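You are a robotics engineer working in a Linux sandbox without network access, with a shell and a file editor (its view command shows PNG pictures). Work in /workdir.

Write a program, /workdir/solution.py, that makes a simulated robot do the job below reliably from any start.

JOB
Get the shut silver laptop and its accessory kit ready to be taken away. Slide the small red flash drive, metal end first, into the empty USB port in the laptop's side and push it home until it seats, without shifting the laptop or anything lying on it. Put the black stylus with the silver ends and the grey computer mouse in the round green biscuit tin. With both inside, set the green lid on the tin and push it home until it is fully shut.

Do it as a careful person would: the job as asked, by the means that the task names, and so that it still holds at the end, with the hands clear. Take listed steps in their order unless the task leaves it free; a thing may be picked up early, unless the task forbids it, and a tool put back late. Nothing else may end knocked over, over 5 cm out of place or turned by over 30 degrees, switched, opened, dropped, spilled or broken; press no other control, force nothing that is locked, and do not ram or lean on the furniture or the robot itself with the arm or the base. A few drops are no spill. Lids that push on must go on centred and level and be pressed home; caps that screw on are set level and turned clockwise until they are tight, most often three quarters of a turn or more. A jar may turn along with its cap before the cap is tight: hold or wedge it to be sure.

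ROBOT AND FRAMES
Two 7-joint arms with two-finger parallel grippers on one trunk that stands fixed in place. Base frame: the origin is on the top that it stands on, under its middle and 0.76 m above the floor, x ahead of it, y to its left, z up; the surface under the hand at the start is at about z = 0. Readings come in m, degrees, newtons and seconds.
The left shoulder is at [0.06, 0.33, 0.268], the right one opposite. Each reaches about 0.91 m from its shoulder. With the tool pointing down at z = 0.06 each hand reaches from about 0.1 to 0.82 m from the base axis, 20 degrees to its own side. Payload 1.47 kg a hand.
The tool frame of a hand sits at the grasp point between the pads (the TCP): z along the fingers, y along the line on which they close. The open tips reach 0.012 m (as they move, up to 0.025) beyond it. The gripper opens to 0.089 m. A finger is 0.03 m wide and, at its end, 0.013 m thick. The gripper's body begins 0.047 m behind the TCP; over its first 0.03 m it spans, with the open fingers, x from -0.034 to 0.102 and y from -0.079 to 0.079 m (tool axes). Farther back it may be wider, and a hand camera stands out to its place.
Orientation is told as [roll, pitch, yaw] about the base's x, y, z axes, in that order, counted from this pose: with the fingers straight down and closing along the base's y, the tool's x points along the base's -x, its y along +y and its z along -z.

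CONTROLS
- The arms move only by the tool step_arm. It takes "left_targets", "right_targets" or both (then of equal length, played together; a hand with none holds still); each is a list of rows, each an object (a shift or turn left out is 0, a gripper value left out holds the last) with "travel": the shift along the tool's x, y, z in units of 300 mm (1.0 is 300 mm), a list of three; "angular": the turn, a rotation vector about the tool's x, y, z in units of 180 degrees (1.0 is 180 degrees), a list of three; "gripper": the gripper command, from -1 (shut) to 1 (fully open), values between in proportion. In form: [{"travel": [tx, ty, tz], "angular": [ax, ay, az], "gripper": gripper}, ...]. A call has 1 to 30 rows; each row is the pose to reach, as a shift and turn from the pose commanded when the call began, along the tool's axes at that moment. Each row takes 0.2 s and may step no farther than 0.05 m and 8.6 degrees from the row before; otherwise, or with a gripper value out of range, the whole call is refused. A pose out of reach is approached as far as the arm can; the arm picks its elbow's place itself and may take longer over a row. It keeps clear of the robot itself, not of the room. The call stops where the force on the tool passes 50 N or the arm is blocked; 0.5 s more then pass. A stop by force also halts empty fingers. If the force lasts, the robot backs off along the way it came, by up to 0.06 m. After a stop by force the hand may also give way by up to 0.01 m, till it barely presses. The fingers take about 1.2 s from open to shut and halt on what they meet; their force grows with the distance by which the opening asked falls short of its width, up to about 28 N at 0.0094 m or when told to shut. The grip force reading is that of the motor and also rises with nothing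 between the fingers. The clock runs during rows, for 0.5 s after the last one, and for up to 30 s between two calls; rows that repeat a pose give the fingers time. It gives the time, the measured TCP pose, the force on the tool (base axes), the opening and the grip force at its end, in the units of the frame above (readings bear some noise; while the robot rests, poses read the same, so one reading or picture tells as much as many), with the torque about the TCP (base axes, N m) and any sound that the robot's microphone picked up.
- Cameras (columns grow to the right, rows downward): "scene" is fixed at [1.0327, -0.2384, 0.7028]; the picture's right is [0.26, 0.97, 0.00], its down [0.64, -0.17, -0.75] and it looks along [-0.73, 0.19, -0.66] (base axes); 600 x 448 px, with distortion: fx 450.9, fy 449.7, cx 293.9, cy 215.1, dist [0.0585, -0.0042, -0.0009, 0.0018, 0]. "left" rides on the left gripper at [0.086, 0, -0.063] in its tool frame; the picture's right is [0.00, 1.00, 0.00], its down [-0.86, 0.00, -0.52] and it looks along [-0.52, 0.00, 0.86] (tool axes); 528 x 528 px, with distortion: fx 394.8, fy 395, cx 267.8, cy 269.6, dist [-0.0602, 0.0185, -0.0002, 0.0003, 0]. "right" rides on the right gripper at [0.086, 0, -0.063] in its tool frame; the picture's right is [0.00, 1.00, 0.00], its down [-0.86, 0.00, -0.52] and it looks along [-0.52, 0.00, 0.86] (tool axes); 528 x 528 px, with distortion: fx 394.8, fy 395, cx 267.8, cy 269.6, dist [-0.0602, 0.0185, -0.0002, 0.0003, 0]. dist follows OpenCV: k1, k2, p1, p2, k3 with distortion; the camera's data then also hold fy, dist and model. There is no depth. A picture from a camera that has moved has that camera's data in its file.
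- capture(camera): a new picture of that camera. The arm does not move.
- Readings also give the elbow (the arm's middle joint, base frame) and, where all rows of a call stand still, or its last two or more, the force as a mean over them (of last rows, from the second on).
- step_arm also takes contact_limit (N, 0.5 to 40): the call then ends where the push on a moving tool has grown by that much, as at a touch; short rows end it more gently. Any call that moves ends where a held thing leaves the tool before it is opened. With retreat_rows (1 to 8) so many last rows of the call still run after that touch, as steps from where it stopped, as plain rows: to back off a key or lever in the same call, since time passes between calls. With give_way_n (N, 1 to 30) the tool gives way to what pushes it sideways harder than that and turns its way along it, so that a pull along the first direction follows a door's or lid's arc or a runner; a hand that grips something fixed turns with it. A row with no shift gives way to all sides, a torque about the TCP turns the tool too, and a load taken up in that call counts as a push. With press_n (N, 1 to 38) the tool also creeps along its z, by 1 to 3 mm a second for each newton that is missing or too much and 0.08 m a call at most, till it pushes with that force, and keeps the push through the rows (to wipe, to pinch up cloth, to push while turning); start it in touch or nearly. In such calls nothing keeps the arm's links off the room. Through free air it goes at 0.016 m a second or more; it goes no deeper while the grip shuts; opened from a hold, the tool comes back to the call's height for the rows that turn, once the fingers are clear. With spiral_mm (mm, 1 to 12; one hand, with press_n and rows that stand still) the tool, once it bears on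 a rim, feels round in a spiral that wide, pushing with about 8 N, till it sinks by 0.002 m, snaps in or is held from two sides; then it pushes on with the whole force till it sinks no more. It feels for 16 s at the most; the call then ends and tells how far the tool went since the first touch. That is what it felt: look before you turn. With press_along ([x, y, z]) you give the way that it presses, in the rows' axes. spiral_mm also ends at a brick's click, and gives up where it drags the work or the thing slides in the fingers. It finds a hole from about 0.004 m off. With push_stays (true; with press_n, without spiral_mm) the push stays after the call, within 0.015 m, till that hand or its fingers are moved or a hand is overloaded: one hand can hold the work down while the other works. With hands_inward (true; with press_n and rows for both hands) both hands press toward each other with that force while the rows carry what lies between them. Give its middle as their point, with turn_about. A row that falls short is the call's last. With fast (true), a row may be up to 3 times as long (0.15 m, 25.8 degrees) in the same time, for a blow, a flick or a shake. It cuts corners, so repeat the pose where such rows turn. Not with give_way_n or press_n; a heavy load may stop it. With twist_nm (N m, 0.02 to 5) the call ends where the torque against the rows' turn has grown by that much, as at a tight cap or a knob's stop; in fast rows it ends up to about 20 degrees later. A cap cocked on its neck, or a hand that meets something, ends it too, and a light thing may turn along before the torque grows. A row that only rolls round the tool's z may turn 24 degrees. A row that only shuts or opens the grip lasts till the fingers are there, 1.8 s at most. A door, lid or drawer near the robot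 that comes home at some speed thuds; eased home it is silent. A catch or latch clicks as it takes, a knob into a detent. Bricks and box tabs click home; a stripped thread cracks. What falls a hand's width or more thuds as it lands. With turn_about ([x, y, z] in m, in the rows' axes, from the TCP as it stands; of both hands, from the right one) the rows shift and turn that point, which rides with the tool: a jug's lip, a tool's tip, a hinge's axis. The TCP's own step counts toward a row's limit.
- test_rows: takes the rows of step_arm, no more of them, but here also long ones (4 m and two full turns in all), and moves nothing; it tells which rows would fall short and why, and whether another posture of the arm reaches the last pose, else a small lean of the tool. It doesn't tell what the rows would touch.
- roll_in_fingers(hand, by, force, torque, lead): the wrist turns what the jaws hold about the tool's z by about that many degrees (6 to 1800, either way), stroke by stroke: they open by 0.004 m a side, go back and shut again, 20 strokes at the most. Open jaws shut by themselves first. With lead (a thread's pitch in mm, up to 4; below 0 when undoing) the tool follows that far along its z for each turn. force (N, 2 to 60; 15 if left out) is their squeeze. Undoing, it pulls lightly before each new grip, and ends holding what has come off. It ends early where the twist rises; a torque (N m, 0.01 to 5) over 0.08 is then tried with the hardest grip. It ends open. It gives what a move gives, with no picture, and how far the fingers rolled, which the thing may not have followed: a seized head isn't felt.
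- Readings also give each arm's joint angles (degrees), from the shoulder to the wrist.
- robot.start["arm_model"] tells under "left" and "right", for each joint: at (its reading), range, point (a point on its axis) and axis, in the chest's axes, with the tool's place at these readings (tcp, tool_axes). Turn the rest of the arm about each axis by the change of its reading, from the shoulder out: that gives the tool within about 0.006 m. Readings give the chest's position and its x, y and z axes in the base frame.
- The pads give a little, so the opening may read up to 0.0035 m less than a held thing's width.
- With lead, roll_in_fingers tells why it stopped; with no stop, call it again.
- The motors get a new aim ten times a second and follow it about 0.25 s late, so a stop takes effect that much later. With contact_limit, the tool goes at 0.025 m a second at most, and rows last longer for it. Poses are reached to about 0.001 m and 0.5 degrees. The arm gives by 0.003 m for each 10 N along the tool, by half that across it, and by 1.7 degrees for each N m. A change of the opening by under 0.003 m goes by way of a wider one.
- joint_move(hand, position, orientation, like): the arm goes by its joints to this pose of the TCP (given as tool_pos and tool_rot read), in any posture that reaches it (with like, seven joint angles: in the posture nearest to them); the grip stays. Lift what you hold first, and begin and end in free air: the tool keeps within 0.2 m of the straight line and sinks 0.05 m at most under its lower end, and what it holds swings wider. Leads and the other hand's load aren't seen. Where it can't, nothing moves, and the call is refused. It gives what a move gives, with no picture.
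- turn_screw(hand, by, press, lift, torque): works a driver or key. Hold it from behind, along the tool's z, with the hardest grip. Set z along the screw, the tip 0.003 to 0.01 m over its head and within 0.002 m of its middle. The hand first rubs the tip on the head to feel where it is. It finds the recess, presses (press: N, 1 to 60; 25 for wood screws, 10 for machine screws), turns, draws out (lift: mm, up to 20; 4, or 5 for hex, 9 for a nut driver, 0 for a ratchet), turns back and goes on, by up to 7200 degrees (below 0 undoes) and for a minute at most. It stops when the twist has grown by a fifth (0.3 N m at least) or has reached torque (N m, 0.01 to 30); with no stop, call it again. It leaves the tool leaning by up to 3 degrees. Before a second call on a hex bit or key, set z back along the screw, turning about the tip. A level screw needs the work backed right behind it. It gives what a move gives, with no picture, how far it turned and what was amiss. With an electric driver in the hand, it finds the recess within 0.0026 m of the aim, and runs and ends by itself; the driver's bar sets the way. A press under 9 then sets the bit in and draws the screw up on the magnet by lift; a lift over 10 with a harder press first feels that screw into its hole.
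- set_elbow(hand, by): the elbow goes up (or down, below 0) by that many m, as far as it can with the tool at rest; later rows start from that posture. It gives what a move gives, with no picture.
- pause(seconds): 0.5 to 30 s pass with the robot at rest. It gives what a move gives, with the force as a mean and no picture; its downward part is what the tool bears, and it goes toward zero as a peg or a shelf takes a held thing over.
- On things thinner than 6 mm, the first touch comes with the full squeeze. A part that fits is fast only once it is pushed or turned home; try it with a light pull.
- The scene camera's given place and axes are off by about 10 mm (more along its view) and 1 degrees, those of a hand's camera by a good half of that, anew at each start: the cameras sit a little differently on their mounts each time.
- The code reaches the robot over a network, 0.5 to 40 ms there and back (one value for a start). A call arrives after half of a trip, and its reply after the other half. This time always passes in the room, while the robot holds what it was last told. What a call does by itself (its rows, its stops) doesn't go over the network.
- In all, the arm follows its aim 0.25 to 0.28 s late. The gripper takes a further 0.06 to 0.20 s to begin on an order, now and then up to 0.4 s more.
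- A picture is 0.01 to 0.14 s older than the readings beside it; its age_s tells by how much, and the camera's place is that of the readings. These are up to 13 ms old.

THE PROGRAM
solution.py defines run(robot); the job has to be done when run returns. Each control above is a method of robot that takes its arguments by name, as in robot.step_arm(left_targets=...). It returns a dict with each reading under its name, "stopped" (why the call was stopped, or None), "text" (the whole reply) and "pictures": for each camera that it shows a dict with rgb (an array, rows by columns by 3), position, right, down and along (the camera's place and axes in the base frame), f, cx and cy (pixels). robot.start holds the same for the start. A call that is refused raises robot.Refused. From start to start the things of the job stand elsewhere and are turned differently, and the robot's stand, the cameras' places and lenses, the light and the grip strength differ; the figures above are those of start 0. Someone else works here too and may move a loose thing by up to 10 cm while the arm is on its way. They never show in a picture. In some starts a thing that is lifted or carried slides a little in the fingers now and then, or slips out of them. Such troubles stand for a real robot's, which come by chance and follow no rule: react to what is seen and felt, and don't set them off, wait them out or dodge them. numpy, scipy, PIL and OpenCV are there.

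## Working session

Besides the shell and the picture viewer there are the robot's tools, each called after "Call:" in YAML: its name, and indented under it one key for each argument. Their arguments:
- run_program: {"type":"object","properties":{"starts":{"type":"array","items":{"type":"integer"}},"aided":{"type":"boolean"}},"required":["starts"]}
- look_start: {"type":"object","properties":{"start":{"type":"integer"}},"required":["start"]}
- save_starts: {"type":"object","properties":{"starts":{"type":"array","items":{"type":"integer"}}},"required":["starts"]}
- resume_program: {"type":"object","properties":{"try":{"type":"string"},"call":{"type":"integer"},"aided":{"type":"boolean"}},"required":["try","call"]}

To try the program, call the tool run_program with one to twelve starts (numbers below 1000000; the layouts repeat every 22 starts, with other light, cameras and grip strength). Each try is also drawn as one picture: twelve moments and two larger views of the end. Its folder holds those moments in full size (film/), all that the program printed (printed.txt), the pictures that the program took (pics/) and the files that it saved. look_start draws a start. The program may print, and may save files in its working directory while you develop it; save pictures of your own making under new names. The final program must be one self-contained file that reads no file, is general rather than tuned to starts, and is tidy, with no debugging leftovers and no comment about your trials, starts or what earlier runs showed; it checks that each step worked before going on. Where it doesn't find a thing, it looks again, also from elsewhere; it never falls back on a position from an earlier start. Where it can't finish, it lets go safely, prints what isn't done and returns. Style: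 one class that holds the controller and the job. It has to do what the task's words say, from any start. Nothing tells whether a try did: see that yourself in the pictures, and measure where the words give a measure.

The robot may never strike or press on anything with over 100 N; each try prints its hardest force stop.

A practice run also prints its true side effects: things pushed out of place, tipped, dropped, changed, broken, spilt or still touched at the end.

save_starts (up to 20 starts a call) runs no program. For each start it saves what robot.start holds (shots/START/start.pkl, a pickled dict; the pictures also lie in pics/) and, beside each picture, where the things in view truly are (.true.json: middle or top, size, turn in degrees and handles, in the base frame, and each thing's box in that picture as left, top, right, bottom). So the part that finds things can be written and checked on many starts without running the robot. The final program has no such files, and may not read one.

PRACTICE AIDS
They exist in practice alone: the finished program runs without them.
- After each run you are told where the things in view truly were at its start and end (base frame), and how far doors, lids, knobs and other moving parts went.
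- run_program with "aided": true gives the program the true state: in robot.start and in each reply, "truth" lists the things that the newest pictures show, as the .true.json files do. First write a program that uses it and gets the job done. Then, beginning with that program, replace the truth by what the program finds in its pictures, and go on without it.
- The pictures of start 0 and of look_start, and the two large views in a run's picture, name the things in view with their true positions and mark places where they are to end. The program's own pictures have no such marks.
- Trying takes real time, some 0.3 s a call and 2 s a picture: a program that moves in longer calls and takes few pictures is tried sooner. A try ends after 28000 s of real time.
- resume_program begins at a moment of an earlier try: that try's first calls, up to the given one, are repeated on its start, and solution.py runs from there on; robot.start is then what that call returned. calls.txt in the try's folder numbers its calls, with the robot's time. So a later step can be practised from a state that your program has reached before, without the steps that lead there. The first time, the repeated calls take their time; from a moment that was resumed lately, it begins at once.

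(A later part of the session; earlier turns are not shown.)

Call:
run_program:
  starts: [1134,1135,1136,1137,1138,1139,1140,1141,1142,1143,1144]

```text
start 1134: the program ran to its end; ended at 301 s after 186 calls; force stops 0; side effects: none; picture: runs/053_start1134/film.png
truly, at the start (base frame, m): stylus middle [0.319, -0.363, 0.005], turned -86.0 degrees; tin top [0.209, -0.152, 0.004], turned -172.0 degrees; computer mouse middle [0.106, -0.518, 0.019], turned -165.0 degrees; biscuit tin middle [0.209, -0.152, 0.043], turned -172.0 degrees; kitchen scale tare button middle [0.503, -0.065, 0.06], slid to -0.0 (shut 0.0, open 0.002); memory card middle [0.342, -0.515, 0.001], turned -20.0 degrees; kitchen scale middle [0.589, -0.01, 0.053], turned -90.0 degrees; stylus middle [0.262, -0.61, 0.005], turned -82.0 degrees; laptop lid middle [0.548, -0.05, 0.014], turned to -0.0 degrees (shut 0.0, open 105.0); mug middle [0.48, -0.61, 0.053], turned 115.0 degrees; notebook middle [0.59, -0.01, 0.037], turned 0.0 degrees; lid middle [0.28, 0.11, 0.017], turned -90.0 degrees; laptop middle [0.55, -0.05, 0.007], turned -85.0 degrees; notebook middle [0.59, -0.01, 0.025], turned 0.0 degrees; coaster middle [0.488, -0.626, 0.003], turned -90.0 degrees; flash drive middle [0.486, -0.32, 0.004], turned -90.0 degrees
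truly, at the end (base frame, m): biscuit tin middle [0.21, -0.151, 0.043], turned -172.0 degrees; memory card middle [0.625, -0.202, 0.009], turned 5.0 degrees; flash drive middle [0.654, -0.218, 0.009], turned 5.0 degrees; kitchen scale tare button middle [0.503, -0.065, 0.06], slid to -0.0 (shut 0.0, open 0.002); kitchen scale middle [0.589, -0.01, 0.053], turned -90.0 degrees; laptop lid middle [0.548, -0.05, 0.014], turned to -0.0 degrees (shut 0.0, open 105.0); notebook middle [0.59, -0.01, 0.037], turned 0.0 degrees; laptop middle [0.55, -0.05, 0.007], turned -85.0 degrees; notebook middle [0.59, -0.01, 0.025], turned 0.0 degrees; stylus stand middle [0.575, -0.51, 0.025], turned -90.0 degrees
truly, parts that move: kitchen scale tare button slides from 0 (shut) to 2 (open) mm: -0 at the start, -0 to -0 on the way, -0 at the end; laptop lid turns from 0 (shut) to 105 (open) degrees: -0 at the start, -0 to -0 on the way, -0 at the end
The drive is plugged in, and the tin is shut with the stylus and the mouse inside.

start 1135: the program ran to its end; ended at 429 s after 291 calls; force stops 0; side effects: none; picture: runs/053_start1135/film.png
truly, at the start (base frame, m): stylus middle [0.169, 0.017, 0.005], turned -150.0 degrees; computer mouse middle [0.151, -0.206, 0.019], turned 121.0 degrees; biscuit tin middle [0.307, 0.209, 0.043], turned -178.0 degrees; kitchen scale tare button middle [0.503, 0.335, 0.06], slid to -0.0 (shut 0.0, open 0.002); kitchen scale middle [0.589, 0.39, 0.053], turned -90.0 degrees; notebook middle [0.59, 0.39, 0.037], turned 0.0 degrees; notebook middle [0.59, 0.39, 0.025], turned 0.0 degrees; laptop lid middle [0.548, 0.35, 0.014], turned to -0.0 degrees (shut 0.0, open 105.0); laptop middle [0.55, 0.35, 0.007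], turned -85.0 degrees; pencil middle [0.669, -0.144, 0.089], turned -9.0 degrees; flash drive middle [0.486, 0.08, 0.004], turned -90.0 degrees; stylus stand middle [0.575, -0.11, 0.025], turned -90.0 degrees; mug middle [0.48, -0.21, 0.053], turned 115.0 degrees; lid middle [0.28, 0.51, 0.017], turned -90.0 degrees; memory card middle [0.342, -0.115, 0.001], turned -20.0 degrees; pen middle [0.683, -0.172, 0.075], turned 49.0 degrees
truly, at the end (base frame, m): biscuit tin middle [0.308, 0.209, 0.043], turned -178.0 degrees; memory card middle [0.625, 0.198, 0.009], turned 5.0 degrees; flash drive middle [0.654, 0.182, 0.009], turned 5.0 degrees; kitchen scale tare button middle [0.503, 0.335, 0.06], slid to -0.0 (shut 0.0, open 0.002); kitchen scale middle [0.589, 0.39, 0.053], turned -90.0 degrees; notebook middle [0.59, 0.39, 0.037], turned 0.0 degrees; laptop lid middle [0.548, 0.35, 0.014], turned to -0.0 degrees (shut 0.0, open 105.0); laptop middle [0.55, 0.35, 0.007], turned -85.0 degrees; notebook middle [0.59, 0.39, 0.025], turned 0.0 degrees; lid middle [0.308, 0.209, 0.088], turned -91.0 degrees; pencil middle [0.669, -0.144, 0.089], turned -9.0 degrees; pen middle [0.719, -0.128, 0.075], turned -132.0 degrees; marker pen middle [0.697, -0.133, 0.072], turned 37.0 degrees; stylus stand middle [0.575, -0.11, 0.025], turned -90.0 degrees; pencil middle [0.732, -0.155, 0.089], turned 170.0 degrees; pen middle [0.683, -0.172, 0.075], turned 49.0 degrees
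truly, parts that move: kitchen scale tare button slides from 0 (shut) to 2 (open) mm: -0 at the start, -0 to -0 on the way, -0 at the end; laptop lid turns from 0 (shut) to 105 (open) degrees: -0 at the start, -0 to -0 on the way, -0 at the end; kitchen timer dial turns from 0 (shut) to 355 (open) degrees: 0 at the start, 0 to 0 on the way, 0 at the end
The drive is plugged in, and the tin is shut with the stylus and the mouse inside.

start 1136: the program ran to its end; ended at 287 s after 176 calls; force stops 0; side effects: none; picture: runs/053_start1136/film.png
truly, at the start (base frame, m): stylus middle [0.38, -0.257, 0.005], turned 83.0 degrees; tin top [0.23, -0.03, 0.004], turned -82.0 degrees; computer mouse middle [0.142, -0.203, 0.019], turned 71.0 degrees; biscuit tin middle [0.23, -0.03, 0.043], turned -82.0 degrees; memory card middle [0.342, -0.215, 0.001], turned -20.0 degrees; kitchen scale tare button middle [0.503, 0.235, 0.06], slid to -0.0 (shut 0.0, open 0.002); flash drive middle [0.486, -0.02, 0.004], turned -90.0 degrees; mug middle [0.48, -0.31, 0.053], turned 115.0 degrees; stylus stand middle [0.575, -0.21, 0.025], turned -90.0 degrees; stylus middle [0.262, -0.31, 0.005], turned -82.0 degrees; pencil middle [0.669, -0.244, 0.089], turned -9.0 degrees; coaster middle [0.487, -0.326, 0.003], turned -90.0 degrees; kitchen scale middle [0.589, 0.29, 0.053], turned -90.0 degrees; laptop lid middle [0.548, 0.25, 0.014], turned to -0.0 degrees (shut 0.0, open 105.0); pen middle [0.683, -0.272, 0.075], turned 49.0 degrees; notebook middle [0.59, 0.29, 0.037], turned 0.0 degrees
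truly, at the end (base frame, m): biscuit tin middle [0.232, -0.029, 0.043], turned -82.0 degrees; memory card middle [0.625, 0.098, 0.009], turned 5.0 degrees; flash drive middle [0.654, 0.082, 0.009], turned 5.0 degrees; kitchen scale tare button middle [0.503, 0.235, 0.06], slid to -0.0 (shut 0.0, open 0.002); kitchen scale middle [0.589, 0.29, 0.053], turned -90.0 degrees; notebook middle [0.59, 0.29, 0.037], turned 0.0 degrees; laptop lid middle [0.548, 0.25, 0.014], turned to -0.0 degrees (shut 0.0, open 105.0); laptop middle [0.55, 0.25, 0.007], turned -85.0 degrees; notebook middle [0.59, 0.29, 0.025], turned 0.0 degrees; pencil middle [0.669, -0.244, 0.089], turned -9.0 degrees; pen middle [0.719, -0.228, 0.075], turned -132.0 degrees; marker pen middle [0.697, -0.233, 0.072], turned 37.0 degrees; stylus stand middle [0.575, -0.21, 0.025], turned -90.0 degrees; pencil middle [0.732, -0.255, 0.089], turned 170.0 degrees; pen middle [0.683, -0.272, 0.075], turned 49.0 degrees; pen pot middle [0.7, -0.25, 0.049], turned -70.0 degrees
truly, parts that move: kitchen scale tare button slides from 0 (shut) to 2 (open) mm: -0 at the start, -0 to -0 on the way, -0 at the end; laptop lid turns from 0 (shut) to 105 (open) degrees: -0 at the start, -0 to -0 on the way, -0 at the end; kitchen timer dial turns from 0 (shut) to 355 (open) degrees: 0 at the start, 0 to 0 on the way, 0 at the end
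The drive is plugged in, and the tin is shut with the stylus and the mouse inside.

start 1137: the program ran to its end; ended at 349 s after 224 calls; force stops 0; side effects: none; picture: runs/053_start1137/film.png
truly, at the start (base frame, m): stylus middle [0.225, -0.29, 0.005], turned 105.0 degrees; computer mouse middle [0.07, -0.166, 0.019], turned -7.0 degrees; biscuit tin middle [0.194, 0.046, 0.043], turned 0.0 degrees; kitchen scale tare button middle [0.453, 0.085, 0.06], slid to -0.0 (shut 0.0, open 0.002); kitchen scale middle [0.539, 0.14, 0.053], turned -90.0 degrees; notebook middle [0.54, 0.14, 0.037], turned 0.0 degrees; laptop lid middle [0.498, 0.1, 0.014], turned to -0.0 degrees (shut 0.0, open 105.0); notebook middle [0.54, 0.14, 0.025], turned 0.0 degrees; laptop middle [0.5, 0.1, 0.007], turned -85.0 degrees; pencil middle [0.619, -0.394, 0.089], turned -9.0 degrees; flash drive middle [0.436, -0.17, 0.004], turned -90.0 degrees; lid middle [0.23, 0.26, 0.017], turned -90.0 degrees; stylus stand middle [0.525, -0.36, 0.025], turned -90.0 degrees; marker pen middle [0.647, -0.383, 0.072], turned 37.0 degrees; pen middle [0.633, -0.422, 0.075], turned 49.0 degrees; mug middle [0.43, -0.46, 0.053], turned 115.0 degrees
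truly, at the end (base frame, m): biscuit tin middle [0.193, 0.046, 0.043], turned 0.0 degrees; memory card middle [0.575, -0.052, 0.009], turned 5.0 degrees; flash drive middle [0.604, -0.068, 0.009], turned 5.0 degrees; kitchen scale tare button middle [0.453, 0.085, 0.06], slid to -0.0 (shut 0.0, open 0.002); kitchen scale middle [0.539, 0.14, 0.053], turned -90.0 degrees; laptop lid middle [0.498, 0.1, 0.014], turned to -0.0 degrees (shut 0.0, open 105.0); notebook middle [0.54, 0.14, 0.037], turned 0.0 degrees; laptop middle [0.5, 0.1, 0.007], turned -85.0 degrees; notebook middle [0.54, 0.14, 0.025], turned 0.0 degrees; pencil middle [0.619, -0.394, 0.089], turned -9.0 degrees; pen middle [0.669, -0.378, 0.075], turned -132.0 degrees; marker pen middle [0.647, -0.383, 0.072], turned 37.0 degrees; stylus stand middle [0.525, -0.36, 0.025], turned -90.0 degrees; pen pot middle [0.65, -0.399, 0.049], turned -70.0 degrees; charging cord middle [0.323, 0.584, 0.002]; lid middle [0.193, 0.046, 0.088], turned -90.0 degrees
truly, parts that move: kitchen scale tare button slides from 0 (shut) to 2 (open) mm: -0 at the start, -0 to -0 on the way, -0 at the end; laptop lid turns from 0 (shut) to 105 (open) degrees: -0 at the start, -0 to -0 on the way, -0 at the end; kitchen timer dial turns from 0 (shut) to 355 (open) degrees: 0 at the start, 0 to 0 on the way, 0 at the end
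The drive is plugged in, and the tin is shut with the stylus and the mouse inside.

start 1138: the program ran to its end; ended at 481 s after 277 calls; force stops 0; side effects: none; picture: runs/053_start1138/film.png
truly, at the start (base frame, m): stylus middle [0.205, -0.243, 0.005], turned -177.0 degrees; tin top [0.253, 0.037, 0.004], turned -31.0 degrees; computer mouse middle [0.299, -0.156, 0.019], turned 105.0 degrees; biscuit tin middle [0.253, 0.037, 0.043], turned -31.0 degrees; kitchen scale tare button middle [0.503, 0.135, 0.06], slid to -0.0 (shut 0.0, open 0.002); kitchen scale middle [0.589, 0.19, 0.053], turned -90.0 degrees; laptop lid middle [0.548, 0.15, 0.014], turned to -0.0 degrees (shut 0.0, open 105.0); notebook middle [0.59, 0.19, 0.037], turned 0.0 degrees; laptop middle [0.55, 0.15, 0.007], turned -85.0 degrees; notebook middle [0.59, 0.19, 0.025], turned 0.0 degrees; flash drive middle [0.486, -0.12, 0.004], turned -90.0 degrees; memory card middle [0.625, -0.002, 0.009], turned 5.0 degrees; lid middle [0.28, 0.31, 0.017], turned -90.0 degrees; memory card middle [0.342, -0.315, 0.001], turned -20.0 degrees; stylus stand middle [0.575, -0.31, 0.025], turned -90.0 degrees; mug middle [0.48, -0.41, 0.053], turned 115.0 degrees
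truly, at the end (base frame, m): biscuit tin middle [0.253, 0.037, 0.043], turned -31.0 degrees; memory card middle [0.625, -0.002, 0.009], turned 5.0 degrees; flash drive middle [0.654, -0.018, 0.009], turned 5.0 degrees; kitchen scale tare button middle [0.503, 0.135, 0.06], slid to -0.0 (shut 0.0, open 0.002); kitchen scale middle [0.589, 0.19, 0.053], turned -90.0 degrees; folded glasses middle [0.228, 0.87, 0.021], turned -86.0 degrees; laptop lid middle [0.548, 0.15, 0.014], turned to -0.0 degrees (shut 0.0, open 105.0); notebook middle [0.59, 0.19, 0.037], turned 0.0 degrees; laptop middle [0.55, 0.15, 0.007], turned -85.0 degrees; notebook middle [0.59, 0.19, 0.025], turned 0.0 degrees; pencil middle [0.669, -0.344, 0.089], turned -9.0 degrees; marker pen middle [0.697, -0.333, 0.072], turned 37.0 degrees; power bank middle [0.315, 0.77, 0.012], turned -90.0 degrees; stylus stand middle [0.575, -0.31, 0.025], turned -90.0 degrees; pen middle [0.683, -0.372, 0.075], turned 49.0 degrees; pen pot middle [0.7, -0.35, 0.049], turned -70.0 degrees
truly, parts that move: kitchen scale tare button slides from 0 (shut) to 2 (open) mm: -0 at the start, -0 to -0 on the way, -0 at the end; laptop lid turns from 0 (shut) to 105 (open) degrees: -0 at the start, -0 to -0 on the way, -0 at the end; kitchen timer dial turns from 0 (shut) to 355 (open) degrees: 0 at the start, 0 to 0 on the way, 0 at the end
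The drive is plugged in, and the tin is shut with the stylus and the mouse inside.

start 1139: the program ran to its end; ended at 397 s after 255 calls; force stops 0; side effects: none; picture: runs/053_start1139/film.png
truly, at the start (base frame, m): stylus middle [0.507, -0.067, 0.005], turned 43.0 degrees; tin top [0.173, 0.007, 0.004], turned 99.0 degrees; computer mouse middle [0.058, -0.186, 0.019], turned -30.0 degrees; biscuit tin middle [0.173, 0.007, 0.043], turned 99.0 degrees; mug middle [0.43, -0.26, 0.053], turned 115.0 degrees; memory card middle [0.292, -0.165, 0.001], turned -20.0 degrees; flash drive middle [0.436, 0.03, 0.004], turned -90.0 degrees; stylus stand middle [0.525, -0.16, 0.025], turned -90.0 degrees; pencil middle [0.619, -0.194, 0.089], turned -9.0 degrees; kitchen scale tare button middle [0.453, 0.285, 0.06], slid to -0.0 (shut 0.0, open 0.002); coaster middle [0.438, -0.276, 0.003], turned -90.0 degrees; pen middle [0.633, -0.222, 0.075], turned 49.0 degrees; marker pen middle [0.647, -0.183, 0.072], turned 37.0 degrees; pen middle [0.669, -0.178, 0.075], turned -132.0 degrees; pen middle [0.659, -0.226, 0.075], turned 111.0 degrees; stylus middle [0.212, -0.26, 0.005], turned -82.0 degrees
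truly, at the end (base frame, m): biscuit tin middle [0.173, 0.007, 0.043], turned 99.0 degrees; memory card middle [0.575, 0.148, 0.009], turned 5.0 degrees; flash drive middle [0.604, 0.132, 0.009], turned 5.0 degrees; kitchen scale tare button middle [0.453, 0.285, 0.06], slid to -0.0 (shut 0.0, open 0.002); kitchen scale middle [0.539, 0.34, 0.053], turned -90.0 degrees; notebook middle [0.54, 0.34, 0.037], turned 0.0 degrees; laptop lid middle [0.498, 0.3, 0.014], turned to -0.0 degrees (shut 0.0, open 105.0); laptop middle [0.5, 0.3, 0.007], turned -85.0 degrees; notebook middle [0.54, 0.34, 0.025], turned 0.0 degrees; pencil middle [0.619, -0.194, 0.089], turned -9.0 degrees; pen middle [0.669, -0.178, 0.075], turned -132.0 degrees; marker pen middle [0.647, -0.183, 0.072], turned 37.0 degrees; stylus stand middle [0.525, -0.16, 0.025], turned -90.0 degrees; pencil middle [0.682, -0.205, 0.089], turned 170.0 degrees; pen middle [0.633, -0.222, 0.075], turned 49.0 degrees; pen pot middle [0.65, -0.199, 0.049], turned -70.0 degrees
truly, parts that move: kitchen scale tare button slides from 0 (shut) to 2 (open) mm: -0 at the start, -0 to -0 on the way, -0 at the end; laptop lid turns from 0 (shut) to 105 (open) degrees: -0 at the start, -0 to -0 on the way, -0 at the end; kitchen timer dial turns from 0 (shut) to 355 (open) degrees: 0 at the start, 0 to 0 on the way, 0 at the end
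The drive is plugged in, and the tin is shut with the stylus and the mouse inside.

start 1140: the program ran to its end; ended at 302 s after 184 calls; force stops 0; side effects: none; picture: runs/053_start1140/film.png
truly, at the start (base frame, m): stylus middle [0.542, -0.245, 0.005], turned 3.0 degrees; computer mouse middle [0.107, -0.143, 0.019], turned 125.0 degrees; biscuit tin middle [0.226, 0.079, 0.043], turned -8.0 degrees; kitchen scale tare button middle [0.503, 0.135, 0.06], slid to -0.0 (shut 0.0, open 0.002); kitchen scale middle [0.589, 0.19, 0.053], turned -90.0 degrees; laptop lid middle [0.548, 0.15, 0.014], turned to -0.0 degrees (shut 0.0, open 105.0); notebook middle [0.59, 0.19, 0.037], turned 0.0 degrees; laptop middle [0.55, 0.15, 0.007], turned -85.0 degrees; flash drive middle [0.486, -0.12, 0.004], turned -90.0 degrees; lid middle [0.28, 0.31, 0.017], turned -90.0 degrees; notebook middle [0.59, 0.19, 0.025], turned 0.0 degrees; memory card middle [0.342, -0.315, 0.001], turned -20.0 degrees; memory card middle [0.625, -0.002, 0.009], turned 5.0 degrees; stylus stand middle [0.575, -0.31, 0.025], turned -90.0 degrees; mug middle [0.48, -0.41, 0.053], turned 115.0 degrees
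truly, at the end (base frame, m): biscuit tin middle [0.227, 0.078, 0.043], turned -8.0 degrees; memory card middle [0.625, -0.002, 0.009], turned 5.0 degrees; flash drive middle [0.654, -0.018, 0.009], turned 5.0 degrees; kitchen scale tare button middle [0.503, 0.135, 0.06], slid to -0.0 (shut 0.0, open 0.002); kitchen scale middle [0.589, 0.19, 0.053], turned -90.0 degrees; laptop lid middle [0.548, 0.15, 0.014], turned to -0.0 degrees (shut 0.0, open 105.0); notebook middle [0.59, 0.19, 0.037], turned 0.0 degrees; laptop middle [0.55, 0.15, 0.007], turned -85.0 degrees; notebook middle [0.59, 0.19, 0.025], turned 0.0 degrees; pencil middle [0.669, -0.344, 0.089], turned -9.0 degrees; pen middle [0.719, -0.328, 0.075], turned -132.0 degrees; marker pen middle [0.697, -0.333, 0.072], turned 37.0 degrees; pencil middle [0.732, -0.355, 0.089], turned 170.0 degrees; stylus stand middle [0.575, -0.31, 0.025], turned -90.0 degrees; pen middle [0.683, -0.372, 0.075], turned 49.0 degrees; pen middle [0.709, -0.376, 0.075], turned 111.0 degrees
truly, parts that move: kitchen scale tare button slides from 0 (shut) to 2 (open) mm: -0 at the start, -0 to -0 on the way, -0 at the end; laptop lid turns from 0 (shut) to 105 (open) degrees: -0 at the start, -0 to -0 on the way, -0 at the end; kitchen timer dial turns from 0 (shut) to 355 (open) degrees: 0 at the start, 0 to 0 on the way, 0 at the end
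The drive is plugged in, and the tin is shut with the stylus and the mouse inside.

start 1141: the program ran to its end; ended at 336 s after 214 calls; force stops 0; side effects: none; picture: runs/053_start1141/film.png
truly, at the start (base frame, m): stylus middle [0.351, -0.169, 0.005], turned -164.0 degrees; tin top [0.226, 0.061, 0.004], turned 167.0 degrees; computer mouse middle [0.178, -0.172, 0.019], turned 134.0 degrees; biscuit tin middle [0.226, 0.061, 0.043], turned 167.0 degrees; kitchen scale tare button middle [0.503, 0.135, 0.06], slid to -0.0 (shut 0.0, open 0.002); memory card middle [0.342, -0.315, 0.001], turned -20.0 degrees; flash drive middle [0.486, -0.12, 0.004], turned -90.0 degrees; kitchen scale middle [0.589, 0.19, 0.053], turned -90.0 degrees; laptop lid middle [0.548, 0.15, 0.014], turned to -0.0 degrees (shut 0.0, open 105.0); notebook middle [0.59, 0.19, 0.037], turned 0.0 degrees; mug middle [0.48, -0.41, 0.053], turned 115.0 degrees; laptop middle [0.55, 0.15, 0.007], turned -85.0 degrees; lid middle [0.28, 0.31, 0.017], turned -90.0 degrees; notebook middle [0.59, 0.19, 0.025], turned 0.0 degrees; stylus middle [0.262, -0.41, 0.005], turned -82.0 degrees; stylus stand middle [0.575, -0.31, 0.025], turned -90.0 degrees
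truly, at the end (base frame, m): biscuit tin middle [0.226, 0.061, 0.043], turned 167.0 degrees; flash drive middle [0.653, -0.018, 0.009], turned 5.0 degrees; memory card middle [0.625, -0.002, 0.009], turned 5.0 degrees; kitchen scale tare button middle [0.503, 0.135, 0.06], slid to -0.0 (shut 0.0, open 0.002); kitchen scale middle [0.589, 0.19, 0.053], turned -90.0 degrees; folded glasses middle [0.228, 0.87, 0.021], turned -86.0 degrees; laptop lid middle [0.548, 0.15, 0.014], turned to -0.0 degrees (shut 0.0, open 105.0); notebook middle [0.59, 0.19, 0.037], turned 0.0 degrees; laptop middle [0.55, 0.15, 0.007], turned -85.0 degrees; notebook middle [0.59, 0.19, 0.025], turned 0.0 degrees; pencil middle [0.669, -0.344, 0.089], turned -9.0 degrees; marker pen middle [0.697, -0.333, 0.072], turned 37.0 degrees; power bank middle [0.315, 0.77, 0.012], turned -90.0 degrees; stylus stand middle [0.575, -0.31, 0.025], turned -90.0 degrees; pen middle [0.683, -0.372, 0.075], turned 49.0 degrees; pen pot middle [0.7, -0.349, 0.049], turned -70.0 degrees
truly, parts that move: kitchen scale tare button slides from 0 (shut) to 2 (open) mm: -0 at the start, -0 to -0 on the way, -0 at the end; laptop lid turns from 0 (shut) to 105 (open) degrees: -0 at the start, -0 to -0 on the way, -0 at the end; kitchen timer dial turns from 0 (shut) to 355 (open) degrees: 0 at the start, 0 to 0 on the way, 0 at the end
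The drive is plugged in, and the tin is shut with the stylus and the mouse inside.

start 1142: the program ran to its end; ended at 372 s after 224 calls; force stops 0; side effects: none; picture: runs/053_start1142/film.png
truly, at the start (base frame, m): stylus middle [0.187, -0.223, 0.005], turned -119.0 degrees; computer mouse middle [0.459, -0.246, 0.019], turned 27.0 degrees; biscuit tin middle [0.162, 0.024, 0.043], turned -90.0 degrees; kitchen scale tare button middle [0.503, 0.135, 0.06], slid to -0.0 (shut 0.0, open 0.002); flash drive middle [0.486, -0.12, 0.004], turned -90.0 degrees; memory card middle [0.342, -0.315, 0.001], turned -20.0 degrees; mug middle [0.48, -0.41, 0.053], turned 115.0 degrees; laptop lid middle [0.548, 0.15, 0.014], turned to -0.0 degrees (shut 0.0, open 105.0); kitchen scale middle [0.589, 0.19, 0.053], turned -90.0 degrees; stylus stand middle [0.575, -0.31, 0.025], turned -90.0 degrees; laptop middle [0.55, 0.15, 0.007], turned -85.0 degrees; notebook middle [0.59, 0.19, 0.037], turned 0.0 degrees; pencil middle [0.669, -0.344, 0.089], turned -9.0 degrees; notebook middle [0.59, 0.19, 0.025], turned 0.0 degrees; coaster middle [0.487, -0.426, 0.003], turned -90.0 degrees; lid middle [0.28, 0.31, 0.017], turned -90.0 degrees
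truly, at the end (base frame, m): biscuit tin middle [0.157, 0.025, 0.043], turned -90.0 degrees; flash drive middle [0.654, -0.018, 0.009], turned 5.0 degrees; memory card middle [0.625, -0.002, 0.009], turned 5.0 degrees; kitchen scale tare button middle [0.503, 0.135, 0.06], slid to -0.0 (shut 0.0, open 0.002); kitchen scale middle [0.589, 0.19, 0.053], turned -90.0 degrees; folded glasses middle [0.228, 0.87, 0.021], turned -86.0 degrees; laptop lid middle [0.548, 0.15, 0.014], turned to -0.0 degrees (shut 0.0, open 105.0); notebook middle [0.59, 0.19, 0.037], turned 0.0 degrees; laptop middle [0.55, 0.15, 0.007], turned -85.0 degrees; notebook middle [0.59, 0.19, 0.025], turned 0.0 degrees; pencil middle [0.669, -0.344, 0.089], turned -9.0 degrees; power bank middle [0.315, 0.77, 0.012], turned -90.0 degrees; stylus stand middle [0.575, -0.31, 0.025], turned -90.0 degrees; pen pot middle [0.7, -0.35, 0.049], turned -70.0 degrees; charging cord middle [0.373, 0.634, 0.002]
truly, parts that move: kitchen scale tare button slides from 0 (shut) to 2 (open) mm: -0 at the start, -0 to -0 on the way, -0 at the end; laptop lid turns from 0 (shut) to 105 (open) degrees: -0 at the start, -0 to -0 on the way, -0 at the end; kitchen timer dial turns from 0 (shut) to 355 (open) degrees: 0 at the start, 0 to 0 on the way, 0 at the end
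The drive is plugged in, and the tin is shut with the stylus and the mouse inside.

start 1143: the program ran to its end; ended at 337 s after 211 calls; force stops 0; side effects: none; picture: runs/053_start1143/film.png
truly, at the start (base frame, m): stylus middle [0.396, -0.11, 0.005], turned -138.0 degrees; tin top [0.234, 0.103, 0.004], turned 91.0 degrees; computer mouse middle [0.035, -0.144, 0.019], turned 18.0 degrees; biscuit tin middle [0.234, 0.103, 0.043], turned 91.0 degrees; kitchen scale tare button middle [0.503, 0.235, 0.06], slid to -0.0 (shut 0.0, open 0.002); kitchen scale middle [0.589, 0.29, 0.053], turned -90.0 degrees; flash drive middle [0.486, -0.02, 0.004], turned -90.0 degrees; laptop lid middle [0.548, 0.25, 0.014], turned to -0.0 degrees (shut 0.0, open 105.0); notebook middle [0.59, 0.29, 0.037], turned 0.0 degrees; notebook middle [0.59, 0.29, 0.025], turned 0.0 degrees; laptop middle [0.55, 0.25, 0.007], turned -85.0 degrees; lid middle [0.28, 0.41, 0.017], turned -90.0 degrees; memory card middle [0.342, -0.215, 0.001], turned -20.0 degrees; stylus stand middle [0.575, -0.21, 0.025], turned -90.0 degrees; mug middle [0.48, -0.31, 0.053], turned 115.0 degrees; pencil middle [0.669, -0.244, 0.089], turned -9.0 degrees
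truly, at the end (base frame, m): biscuit tin middle [0.233, 0.104, 0.043], turned 92.0 degrees; memory card middle [0.625, 0.098, 0.009], turned 5.0 degrees; flash drive middle [0.654, 0.082, 0.009], turned 5.0 degrees; kitchen scale tare button middle [0.503, 0.235, 0.06], slid to -0.0 (shut 0.0, open 0.002); kitchen scale middle [0.589, 0.29, 0.053], turned -90.0 degrees; notebook middle [0.59, 0.29, 0.037], turned 0.0 degrees; laptop lid middle [0.548, 0.25, 0.014], turned to -0.0 degrees (shut 0.0, open 105.0); laptop middle [0.55, 0.25, 0.007], turned -85.0 degrees; notebook middle [0.59, 0.29, 0.025], turned 0.0 degrees; pencil middle [0.669, -0.244, 0.089], turned -9.0 degrees; marker pen middle [0.697, -0.233, 0.072], turned 37.0 degrees; stylus stand middle [0.575, -0.21, 0.025], turned -90.0 degrees; pen middle [0.683, -0.272, 0.075], turned 49.0 degrees; lid middle [0.233, 0.104, 0.088], turned -92.0 degrees; pen pot middle [0.7, -0.25, 0.049], turned -70.0 degrees
truly, parts that move: kitchen scale tare button slides from 0 (shut) to 2 (open) mm: -0 at the start, -0 to -0 on the way, -0 at the end; laptop lid turns from 0 (shut) to 105 (open) degrees: -0 at the start, -0 to -0 on the way, -0 at the end; kitchen timer dial turns from 0 (shut) to 355 (open) degrees: 0 at the start, 0 to 0 on the way, 0 at the end
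The drive is plugged in, and the tin is shut with the stylus and the mouse inside.

start 1144: the program ran to its end; ended at 354 s after 216 calls; force stops 0; side effects: none; picture: runs/053_start1144/film.png
truly, at the start (base frame, m): stylus middle [0.601, -0.249, 0.005], turned -160.0 degrees; tin top [0.293, -0.083, 0.004], turned -11.0 degrees; computer mouse middle [0.079, -0.16, 0.019], turned 124.0 degrees; biscuit tin middle [0.293, -0.083, 0.043], turned -11.0 degrees; kitchen scale tare button middle [0.503, 0.035, 0.06], slid to -0.0 (shut 0.0, open 0.002); flash drive middle [0.486, -0.22, 0.004], turned -90.0 degrees; kitchen scale middle [0.589, 0.09, 0.053], turned -90.0 degrees; lid middle [0.28, 0.21, 0.017], turned -90.0 degrees; notebook middle [0.59, 0.09, 0.037], turned 0.0 degrees; laptop lid middle [0.548, 0.05, 0.014], turned to -0.0 degrees (shut 0.0, open 105.0); memory card middle [0.342, -0.415, 0.001], turned -20.0 degrees; notebook middle [0.59, 0.09, 0.025], turned 0.0 degrees; laptop middle [0.55, 0.05, 0.007], turned -85.0 degrees; stylus stand middle [0.575, -0.41, 0.025], turned -90.0 degrees; mug middle [0.48, -0.51, 0.053], turned 115.0 degrees; pencil middle [0.669, -0.444, 0.089], turned -9.0 degrees
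truly, at the end (base frame, m): biscuit tin middle [0.294, -0.082, 0.043], turned -11.0 degrees; memory card middle [0.625, -0.102, 0.009], turned 5.0 degrees; flash drive middle [0.653, -0.118, 0.009], turned 5.0 degrees; kitchen scale tare button middle [0.503, 0.035, 0.06], slid to -0.0 (shut 0.0, open 0.002); folded glasses middle [0.228, 0.77, 0.021], turned -86.0 degrees; kitchen scale middle [0.589, 0.09, 0.053], turned -90.0 degrees; laptop lid middle [0.548, 0.05, 0.014], turned to -0.0 degrees (shut 0.0, open 105.0); notebook middle [0.59, 0.09, 0.037], turned 0.0 degrees; laptop middle [0.55, 0.05, 0.007], turned -85.0 degrees; notebook middle [0.59, 0.09, 0.025], turned 0.0 degrees; pencil middle [0.669, -0.444, 0.089], turned -9.0 degrees; pen middle [0.719, -0.428, 0.075], turned -132.0 degrees; marker pen middle [0.697, -0.433, 0.072], turned 37.0 degrees; lid middle [0.294, -0.082, 0.088], turned -88.0 degrees; power bank middle [0.315, 0.67, 0.012], turned -90.0 degrees; stylus stand middle [0.575, -0.41, 0.025], turned -90.0 degrees
truly, parts that move: kitchen scale tare button slides from 0 (shut) to 2 (open) mm: -0 at the start, -0 to -0 on the way, -0 at the end; laptop lid turns from 0 (shut) to 105 (open) degrees: -0 at the start, -0 to -0 on the way, -0 at the end; kitchen timer dial turns from 0 (shut) to 355 (open) degrees: 0 at the start, 0 to 0 on the way, 0 at the end
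The drive is plugged in, and the tin is shut with the stylus and the mouse inside.
```

```bash
cd /workdir && ls runs | tail -15 && wc -l solution.py && cat dev/e20.py && cat dev/e21.py
```

```text
049_start1127
050_start1127
051_start1127
052_start1126
053_start1134
053_start1135
053_start1136
053_start1137
053_start1138
053_start1139
053_start1140
053_start1141
053_start1142
053_start1143
053_start1144
1085 solution.py
# the last view into the open tin, and the end of each try
import sys,glob,json,cv2,numpy as np
def grey_share(f):
    im=cv2.imread(f); h,s,v=cv2.split(cv2.cvtColor(im,cv2.COLOR_BGR2HSV))
    return ((s<125)&(v>60)&(im[...,2]>=im[...,1]))[110:300,170:360].mean()
a,b=[],[]
for d in sorted(glob.glob(sys.argv[1])):
    fs=[f for f in sorted(glob.glob(d+'/pics/*.png')) if 'scene' not in f]
    f=next(f for f in fs[-4::-1] if grey_share(f)>0.5)
    im=cv2.imread(f)[50:370,104:424].copy(); cv2.putText(im,d[-4:]+' '+f.split('/')[-1][:3],(4,16),0,0.55,(0,255,255),2); a.append(im)
    im=cv2.imread(sorted(glob.glob(d+'/film/*.png'))[-1]); im=cv2.resize(im,(480,358),interpolation=cv2.INTER_AREA); cv2.putText(im,d[-4:],(4,16),0,0.55,(0,255,255),2); b.append(im)
for ims,out in ((a,'m.png'),(b,'m2.png')):
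    while len(ims)%4: ims.append(np.zeros_like(ims[0]))
    cv2.imwrite('/workdir/dev/'+out,np.vstack([np.hstack(ims[i:i+4]) for i in range(0,len(ims),4)]))
import sys,glob,json
for d in sys.argv[1:]:
    fs=[f for f in sorted(glob.glob(d+'/pics/*.json')) if not f.split('/')[-1].startswith('000')][14:]
    out=[]
    for f in fs:
        p=json.load(open(f))['position']; n=f.split('/')[-1]
        out.append(f"{n[:3]}{n[4]}({p[0]*100:.0f},{p[1]*100:.0f},{p[2]*100:.0f})")
    print(d[-4:],' '.join(out))
```

```bash
cd /workdir && python3 dev/e20.py 'runs/053_*' ; ls -la dev/m.png dev/m2.png
```

```text
-rw-r--r-- 1 agent agent 1765160 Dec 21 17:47 dev/m.png
-rw-r--r-- 1 agent agent 2181734 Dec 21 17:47 dev/m2.png
```

View /workdir/dev/m.png

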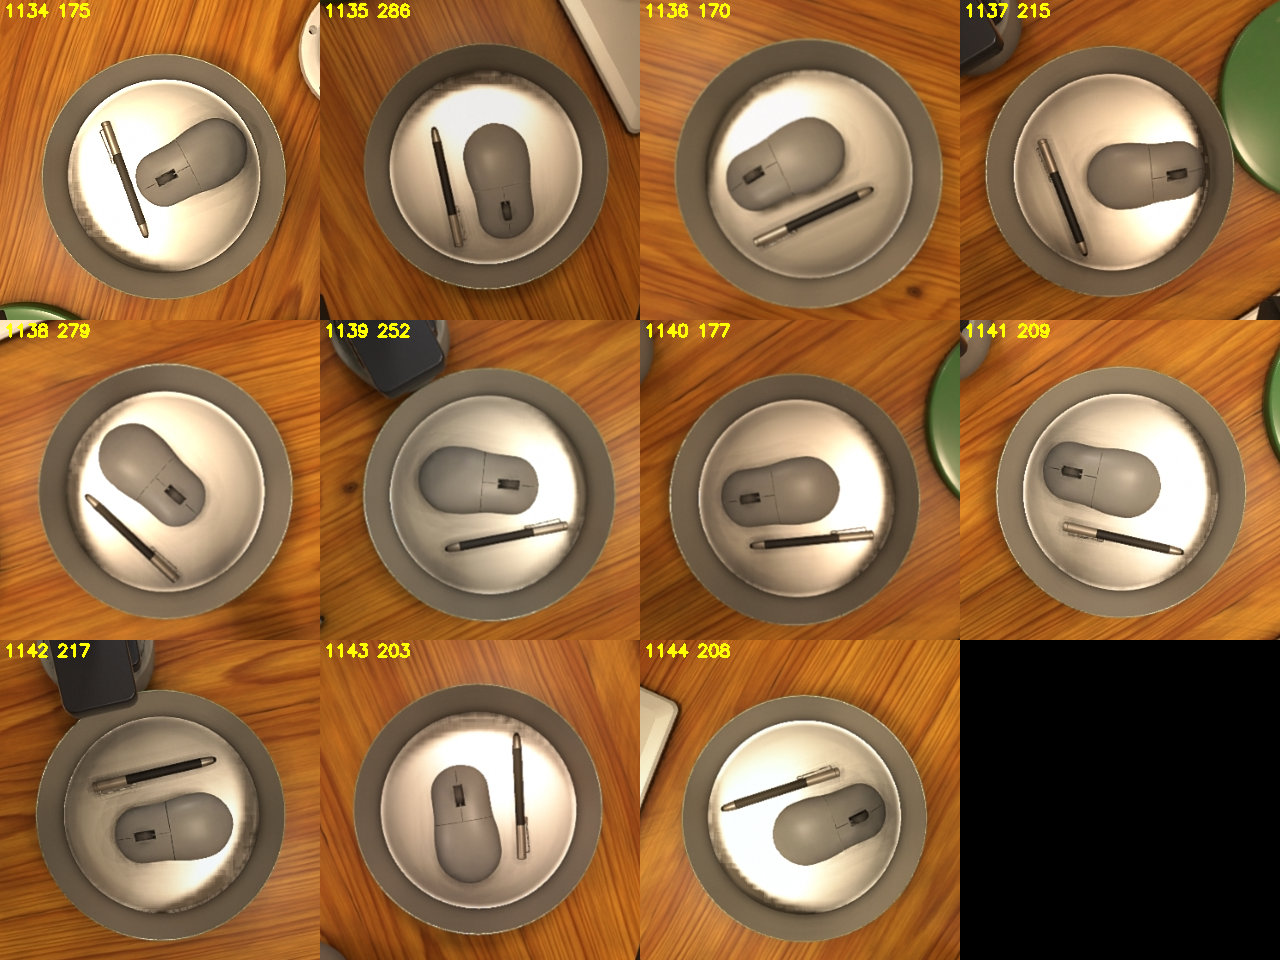

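View /workdir/dev/m2.png

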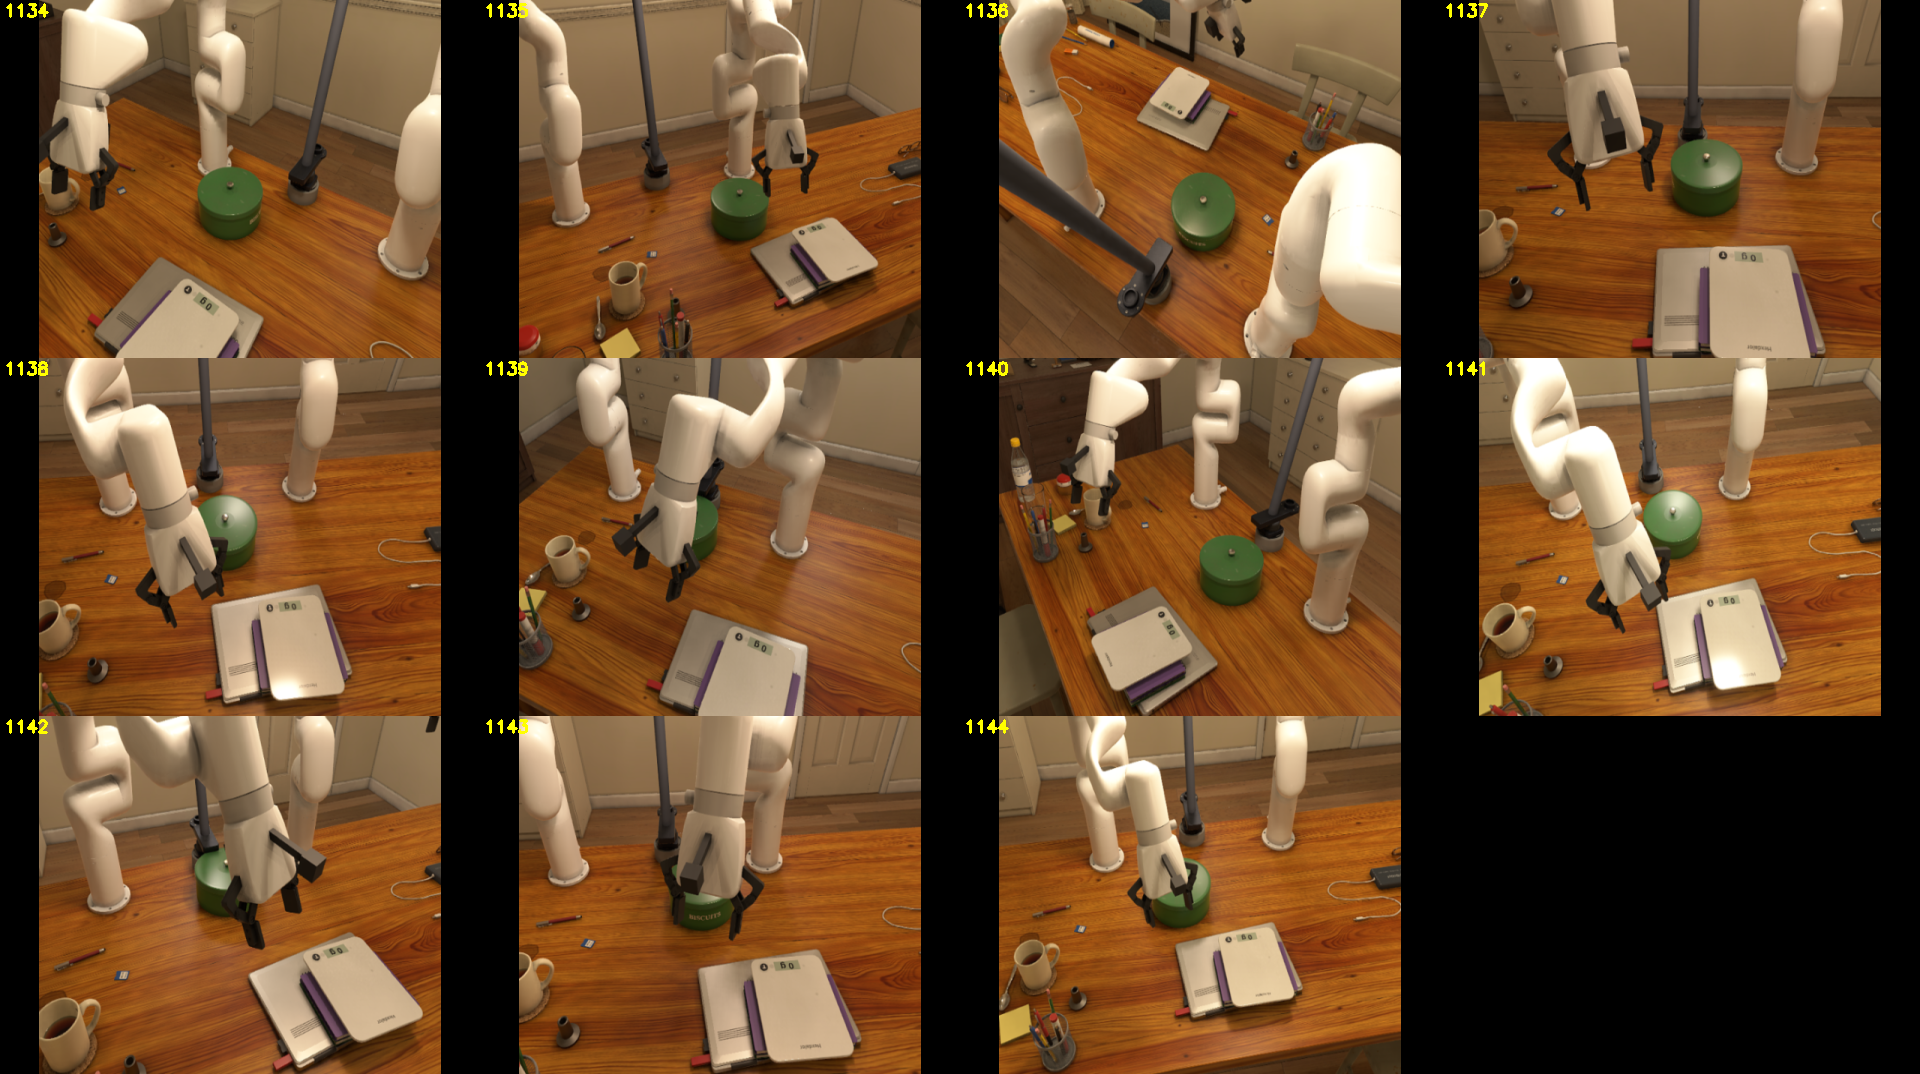

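```bash
cd /workdir && for d in runs/053_*; do echo $d $(ls $d/pics/*.png | wc -l) "$(cat $d/printed.txt | tr '\n' '|')"; done; python3 dev/e21.py runs/053_start1135 runs/053_start1138 runs/053_start1139 runs/053_start1142 runs/053_start1134 runs/053_start1137
```

```text
runs/053_start1134 37 The drive is plugged in, and the tin is shut with the stylus and the mouse inside.|
runs/053_start1135 59 The drive is plugged in, and the tin is shut with the stylus and the mouse inside.|
runs/053_start1136 37 The drive is plugged in, and the tin is shut with the stylus and the mouse inside.|
runs/053_start1137 42 The drive is plugged in, and the tin is shut with the stylus and the mouse inside.|
runs/053_start1138 52 The drive is plugged in, and the tin is shut with the stylus and the mouse inside.|
runs/053_start1139 55 The drive is plugged in, and the tin is shut with the stylus and the mouse inside.|
runs/053_start1140 37 The drive is plugged in, and the tin is shut with the stylus and the mouse inside.|
runs/053_start1141 42 The drive is plugged in, and the tin is shut with the stylus and the mouse inside.|
runs/053_start1142 42 The drive is plugged in, and the tin is shut with the stylus and the mouse inside.|
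runs/053_start1143 42 The drive is plugged in, and the tin is shut with the stylus and the mouse inside.|
runs/053_start1144 42 The drive is plugged in, and the tin is shut with the stylus and the mouse inside.|
1135 061l(57,3,15) 068r(48,8,39) 078l(38,8,21) 083l(38,8,9) 087l(38,8,9) 094l(66,5,9) 102l(66,13,39) 110l(66,5,21) 115l(66,5,9) 118l(66,5,9) 124l(66,5,9) 133l(16,2,39) 141l(11,-2,22) 146l(11,-1,11) 153l(27,14,24) 165r(31,21,39) 174l(15,-21,39) 185l(14,-21,25) 194r(39,-32,38) 197r(42,-13,40) 201r(66,-13,43) 204r(49,-24,34) 207r(44,-16,33) 210r(66,-41,45) 213r(46,-52,41) 218l(39,32,38) 221l(42,13,40) 224l(66,13,43) 227l(49,24,34) 231l(44,15,33) 234l(66,41,45) 237l(46,52,41) 243r(31,21,39) 252l(15,-21,39) 263l(11,-17,22) 267l(11,-17,11) 274l(30,13,24) 286r(31,22,39) 292l(27,51,39) 300l(35,55,21) 323r(31,21,39) 330l(66,17,39)
1138 061r(58,-16,14) 068l(48,-12,39) 078r(38,-12,21) 083r(38,-12,9) 087r(38,-12,9) 096r(67,-15,9) 112l(47,-12,39) 121r(38,-12,21) 126r(38,-12,9) 129r(38,-12,9) 138r(67,-15,10) 152l(47,-12,39) 161r(38,-12,21) 165r(38,-12,9) 169r(38,-12,9) 177r(67,-15,9) 184r(66,-6,39) 192r(66,-15,21) 196r(67,-15,9) 200r(67,-15,9) 205r(66,-15,9) 216l(20,-25,39) 224r(16,-24,24) 229r(17,-24,12) 235r(18,3,24) 245r(26,4,39) 250l(30,-16,39) 258r(36,-14,22) 263r(37,-14,10) 269r(34,8,24) 279r(26,4,39) 284r(28,31,39) 293l(37,31,21) 314r(25,4,39) 317r(66,-2,39)
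1139 061l(53,-1,14) 068r(43,3,39) 078l(33,3,21) 083l(33,3,9) 086l(33,3,9) 094l(62,-0,9) 104l(51,-7,39) 113r(56,-2,22) 118r(56,-2,11) 125r(21,8,24) 136r(18,1,39) 143l(6,-19,39) 154l(4,-22,24) 158l(4,-22,12) 165r(39,-32,38) 168r(42,-13,40) 172r(66,-13,43) 175r(49,-24,34) 178r(44,-16,33) 181r(66,-41,45) 185r(46,-52,41) 189l(39,32,38) 192l(42,13,40) 196l(66,13,43) 199l(49,24,34) 202l(44,16,33) 205l(66,41,45) 208l(46,52,41) 213r(17,1,39) 220l(-2,-18,39) 231l(-3,-24,23) 235l(-4,-24,11) 242l(12,-6,24) 252r(17,1,39) 258l(23,45,39) 265l(32,51,19) 287r(17,1,39) 292l(61,12,39)
1142 061r(58,-16,14) 068l(48,-12,39) 078r(38,-12,21) 083r(38,-12,9) 087r(38,-12,9) 096r(66,-15,9) 104r(66,-6,39) 112r(66,-15,21) 117r(67,-15,9) 120r(67,-15,9) 126r(67,-15,9) 138l(18,-22,39) 159r(23,-13,18) 163r(24,-13,7) 170r(12,11,23) 182l(16,3,39) 187r(46,-24,39) 195r(49,-31,22) 200r(49,-31,10) 207r(18,10,24) 217l(16,3,39) 225r(28,32,39) 235l(37,31,21) 256l(15,3,39) 260r(66,-2,39)
1134 061r(58,-36,15) 067r(48,-32,39) 075r(38,-32,21) 080r(38,-32,9) 084r(38,-32,9) 093r(67,-35,9) 103r(31,-36,39) 111r(32,-43,23) 116r(32,-43,11) 123r(27,-21,24) 136l(21,-16,39) 143r(10,-52,39) 151r(13,-62,19) 155r(13,-61,7) 162r(26,-10,21) 175l(21,-16,39) 181r(28,12,39) 189r(32,18,21) 212l(21,-16,39) 219r(66,-22,39)
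1137 061r(53,-22,15) 068l(43,-18,39) 078r(33,-17,21) 083r(33,-17,9) 087r(33,-17,9) 096r(61,-20,10) 104r(61,-11,39) 112r(61,-20,21) 117r(61,-20,9) 120r(61,-20,9) 126r(61,-20,9) 138l(22,-29,39) 153r(22,-28,25) 158r(22,-28,13) 165r(13,3,24) 175r(19,5,39) 183l(7,-17,39) 193r(9,-6,19) 197r(8,-6,7) 204r(24,16,23) 215r(19,5,39) 220r(23,26,40) 230l(32,21,19) 255r(20,4,39) 259r(61,-7,39)
```

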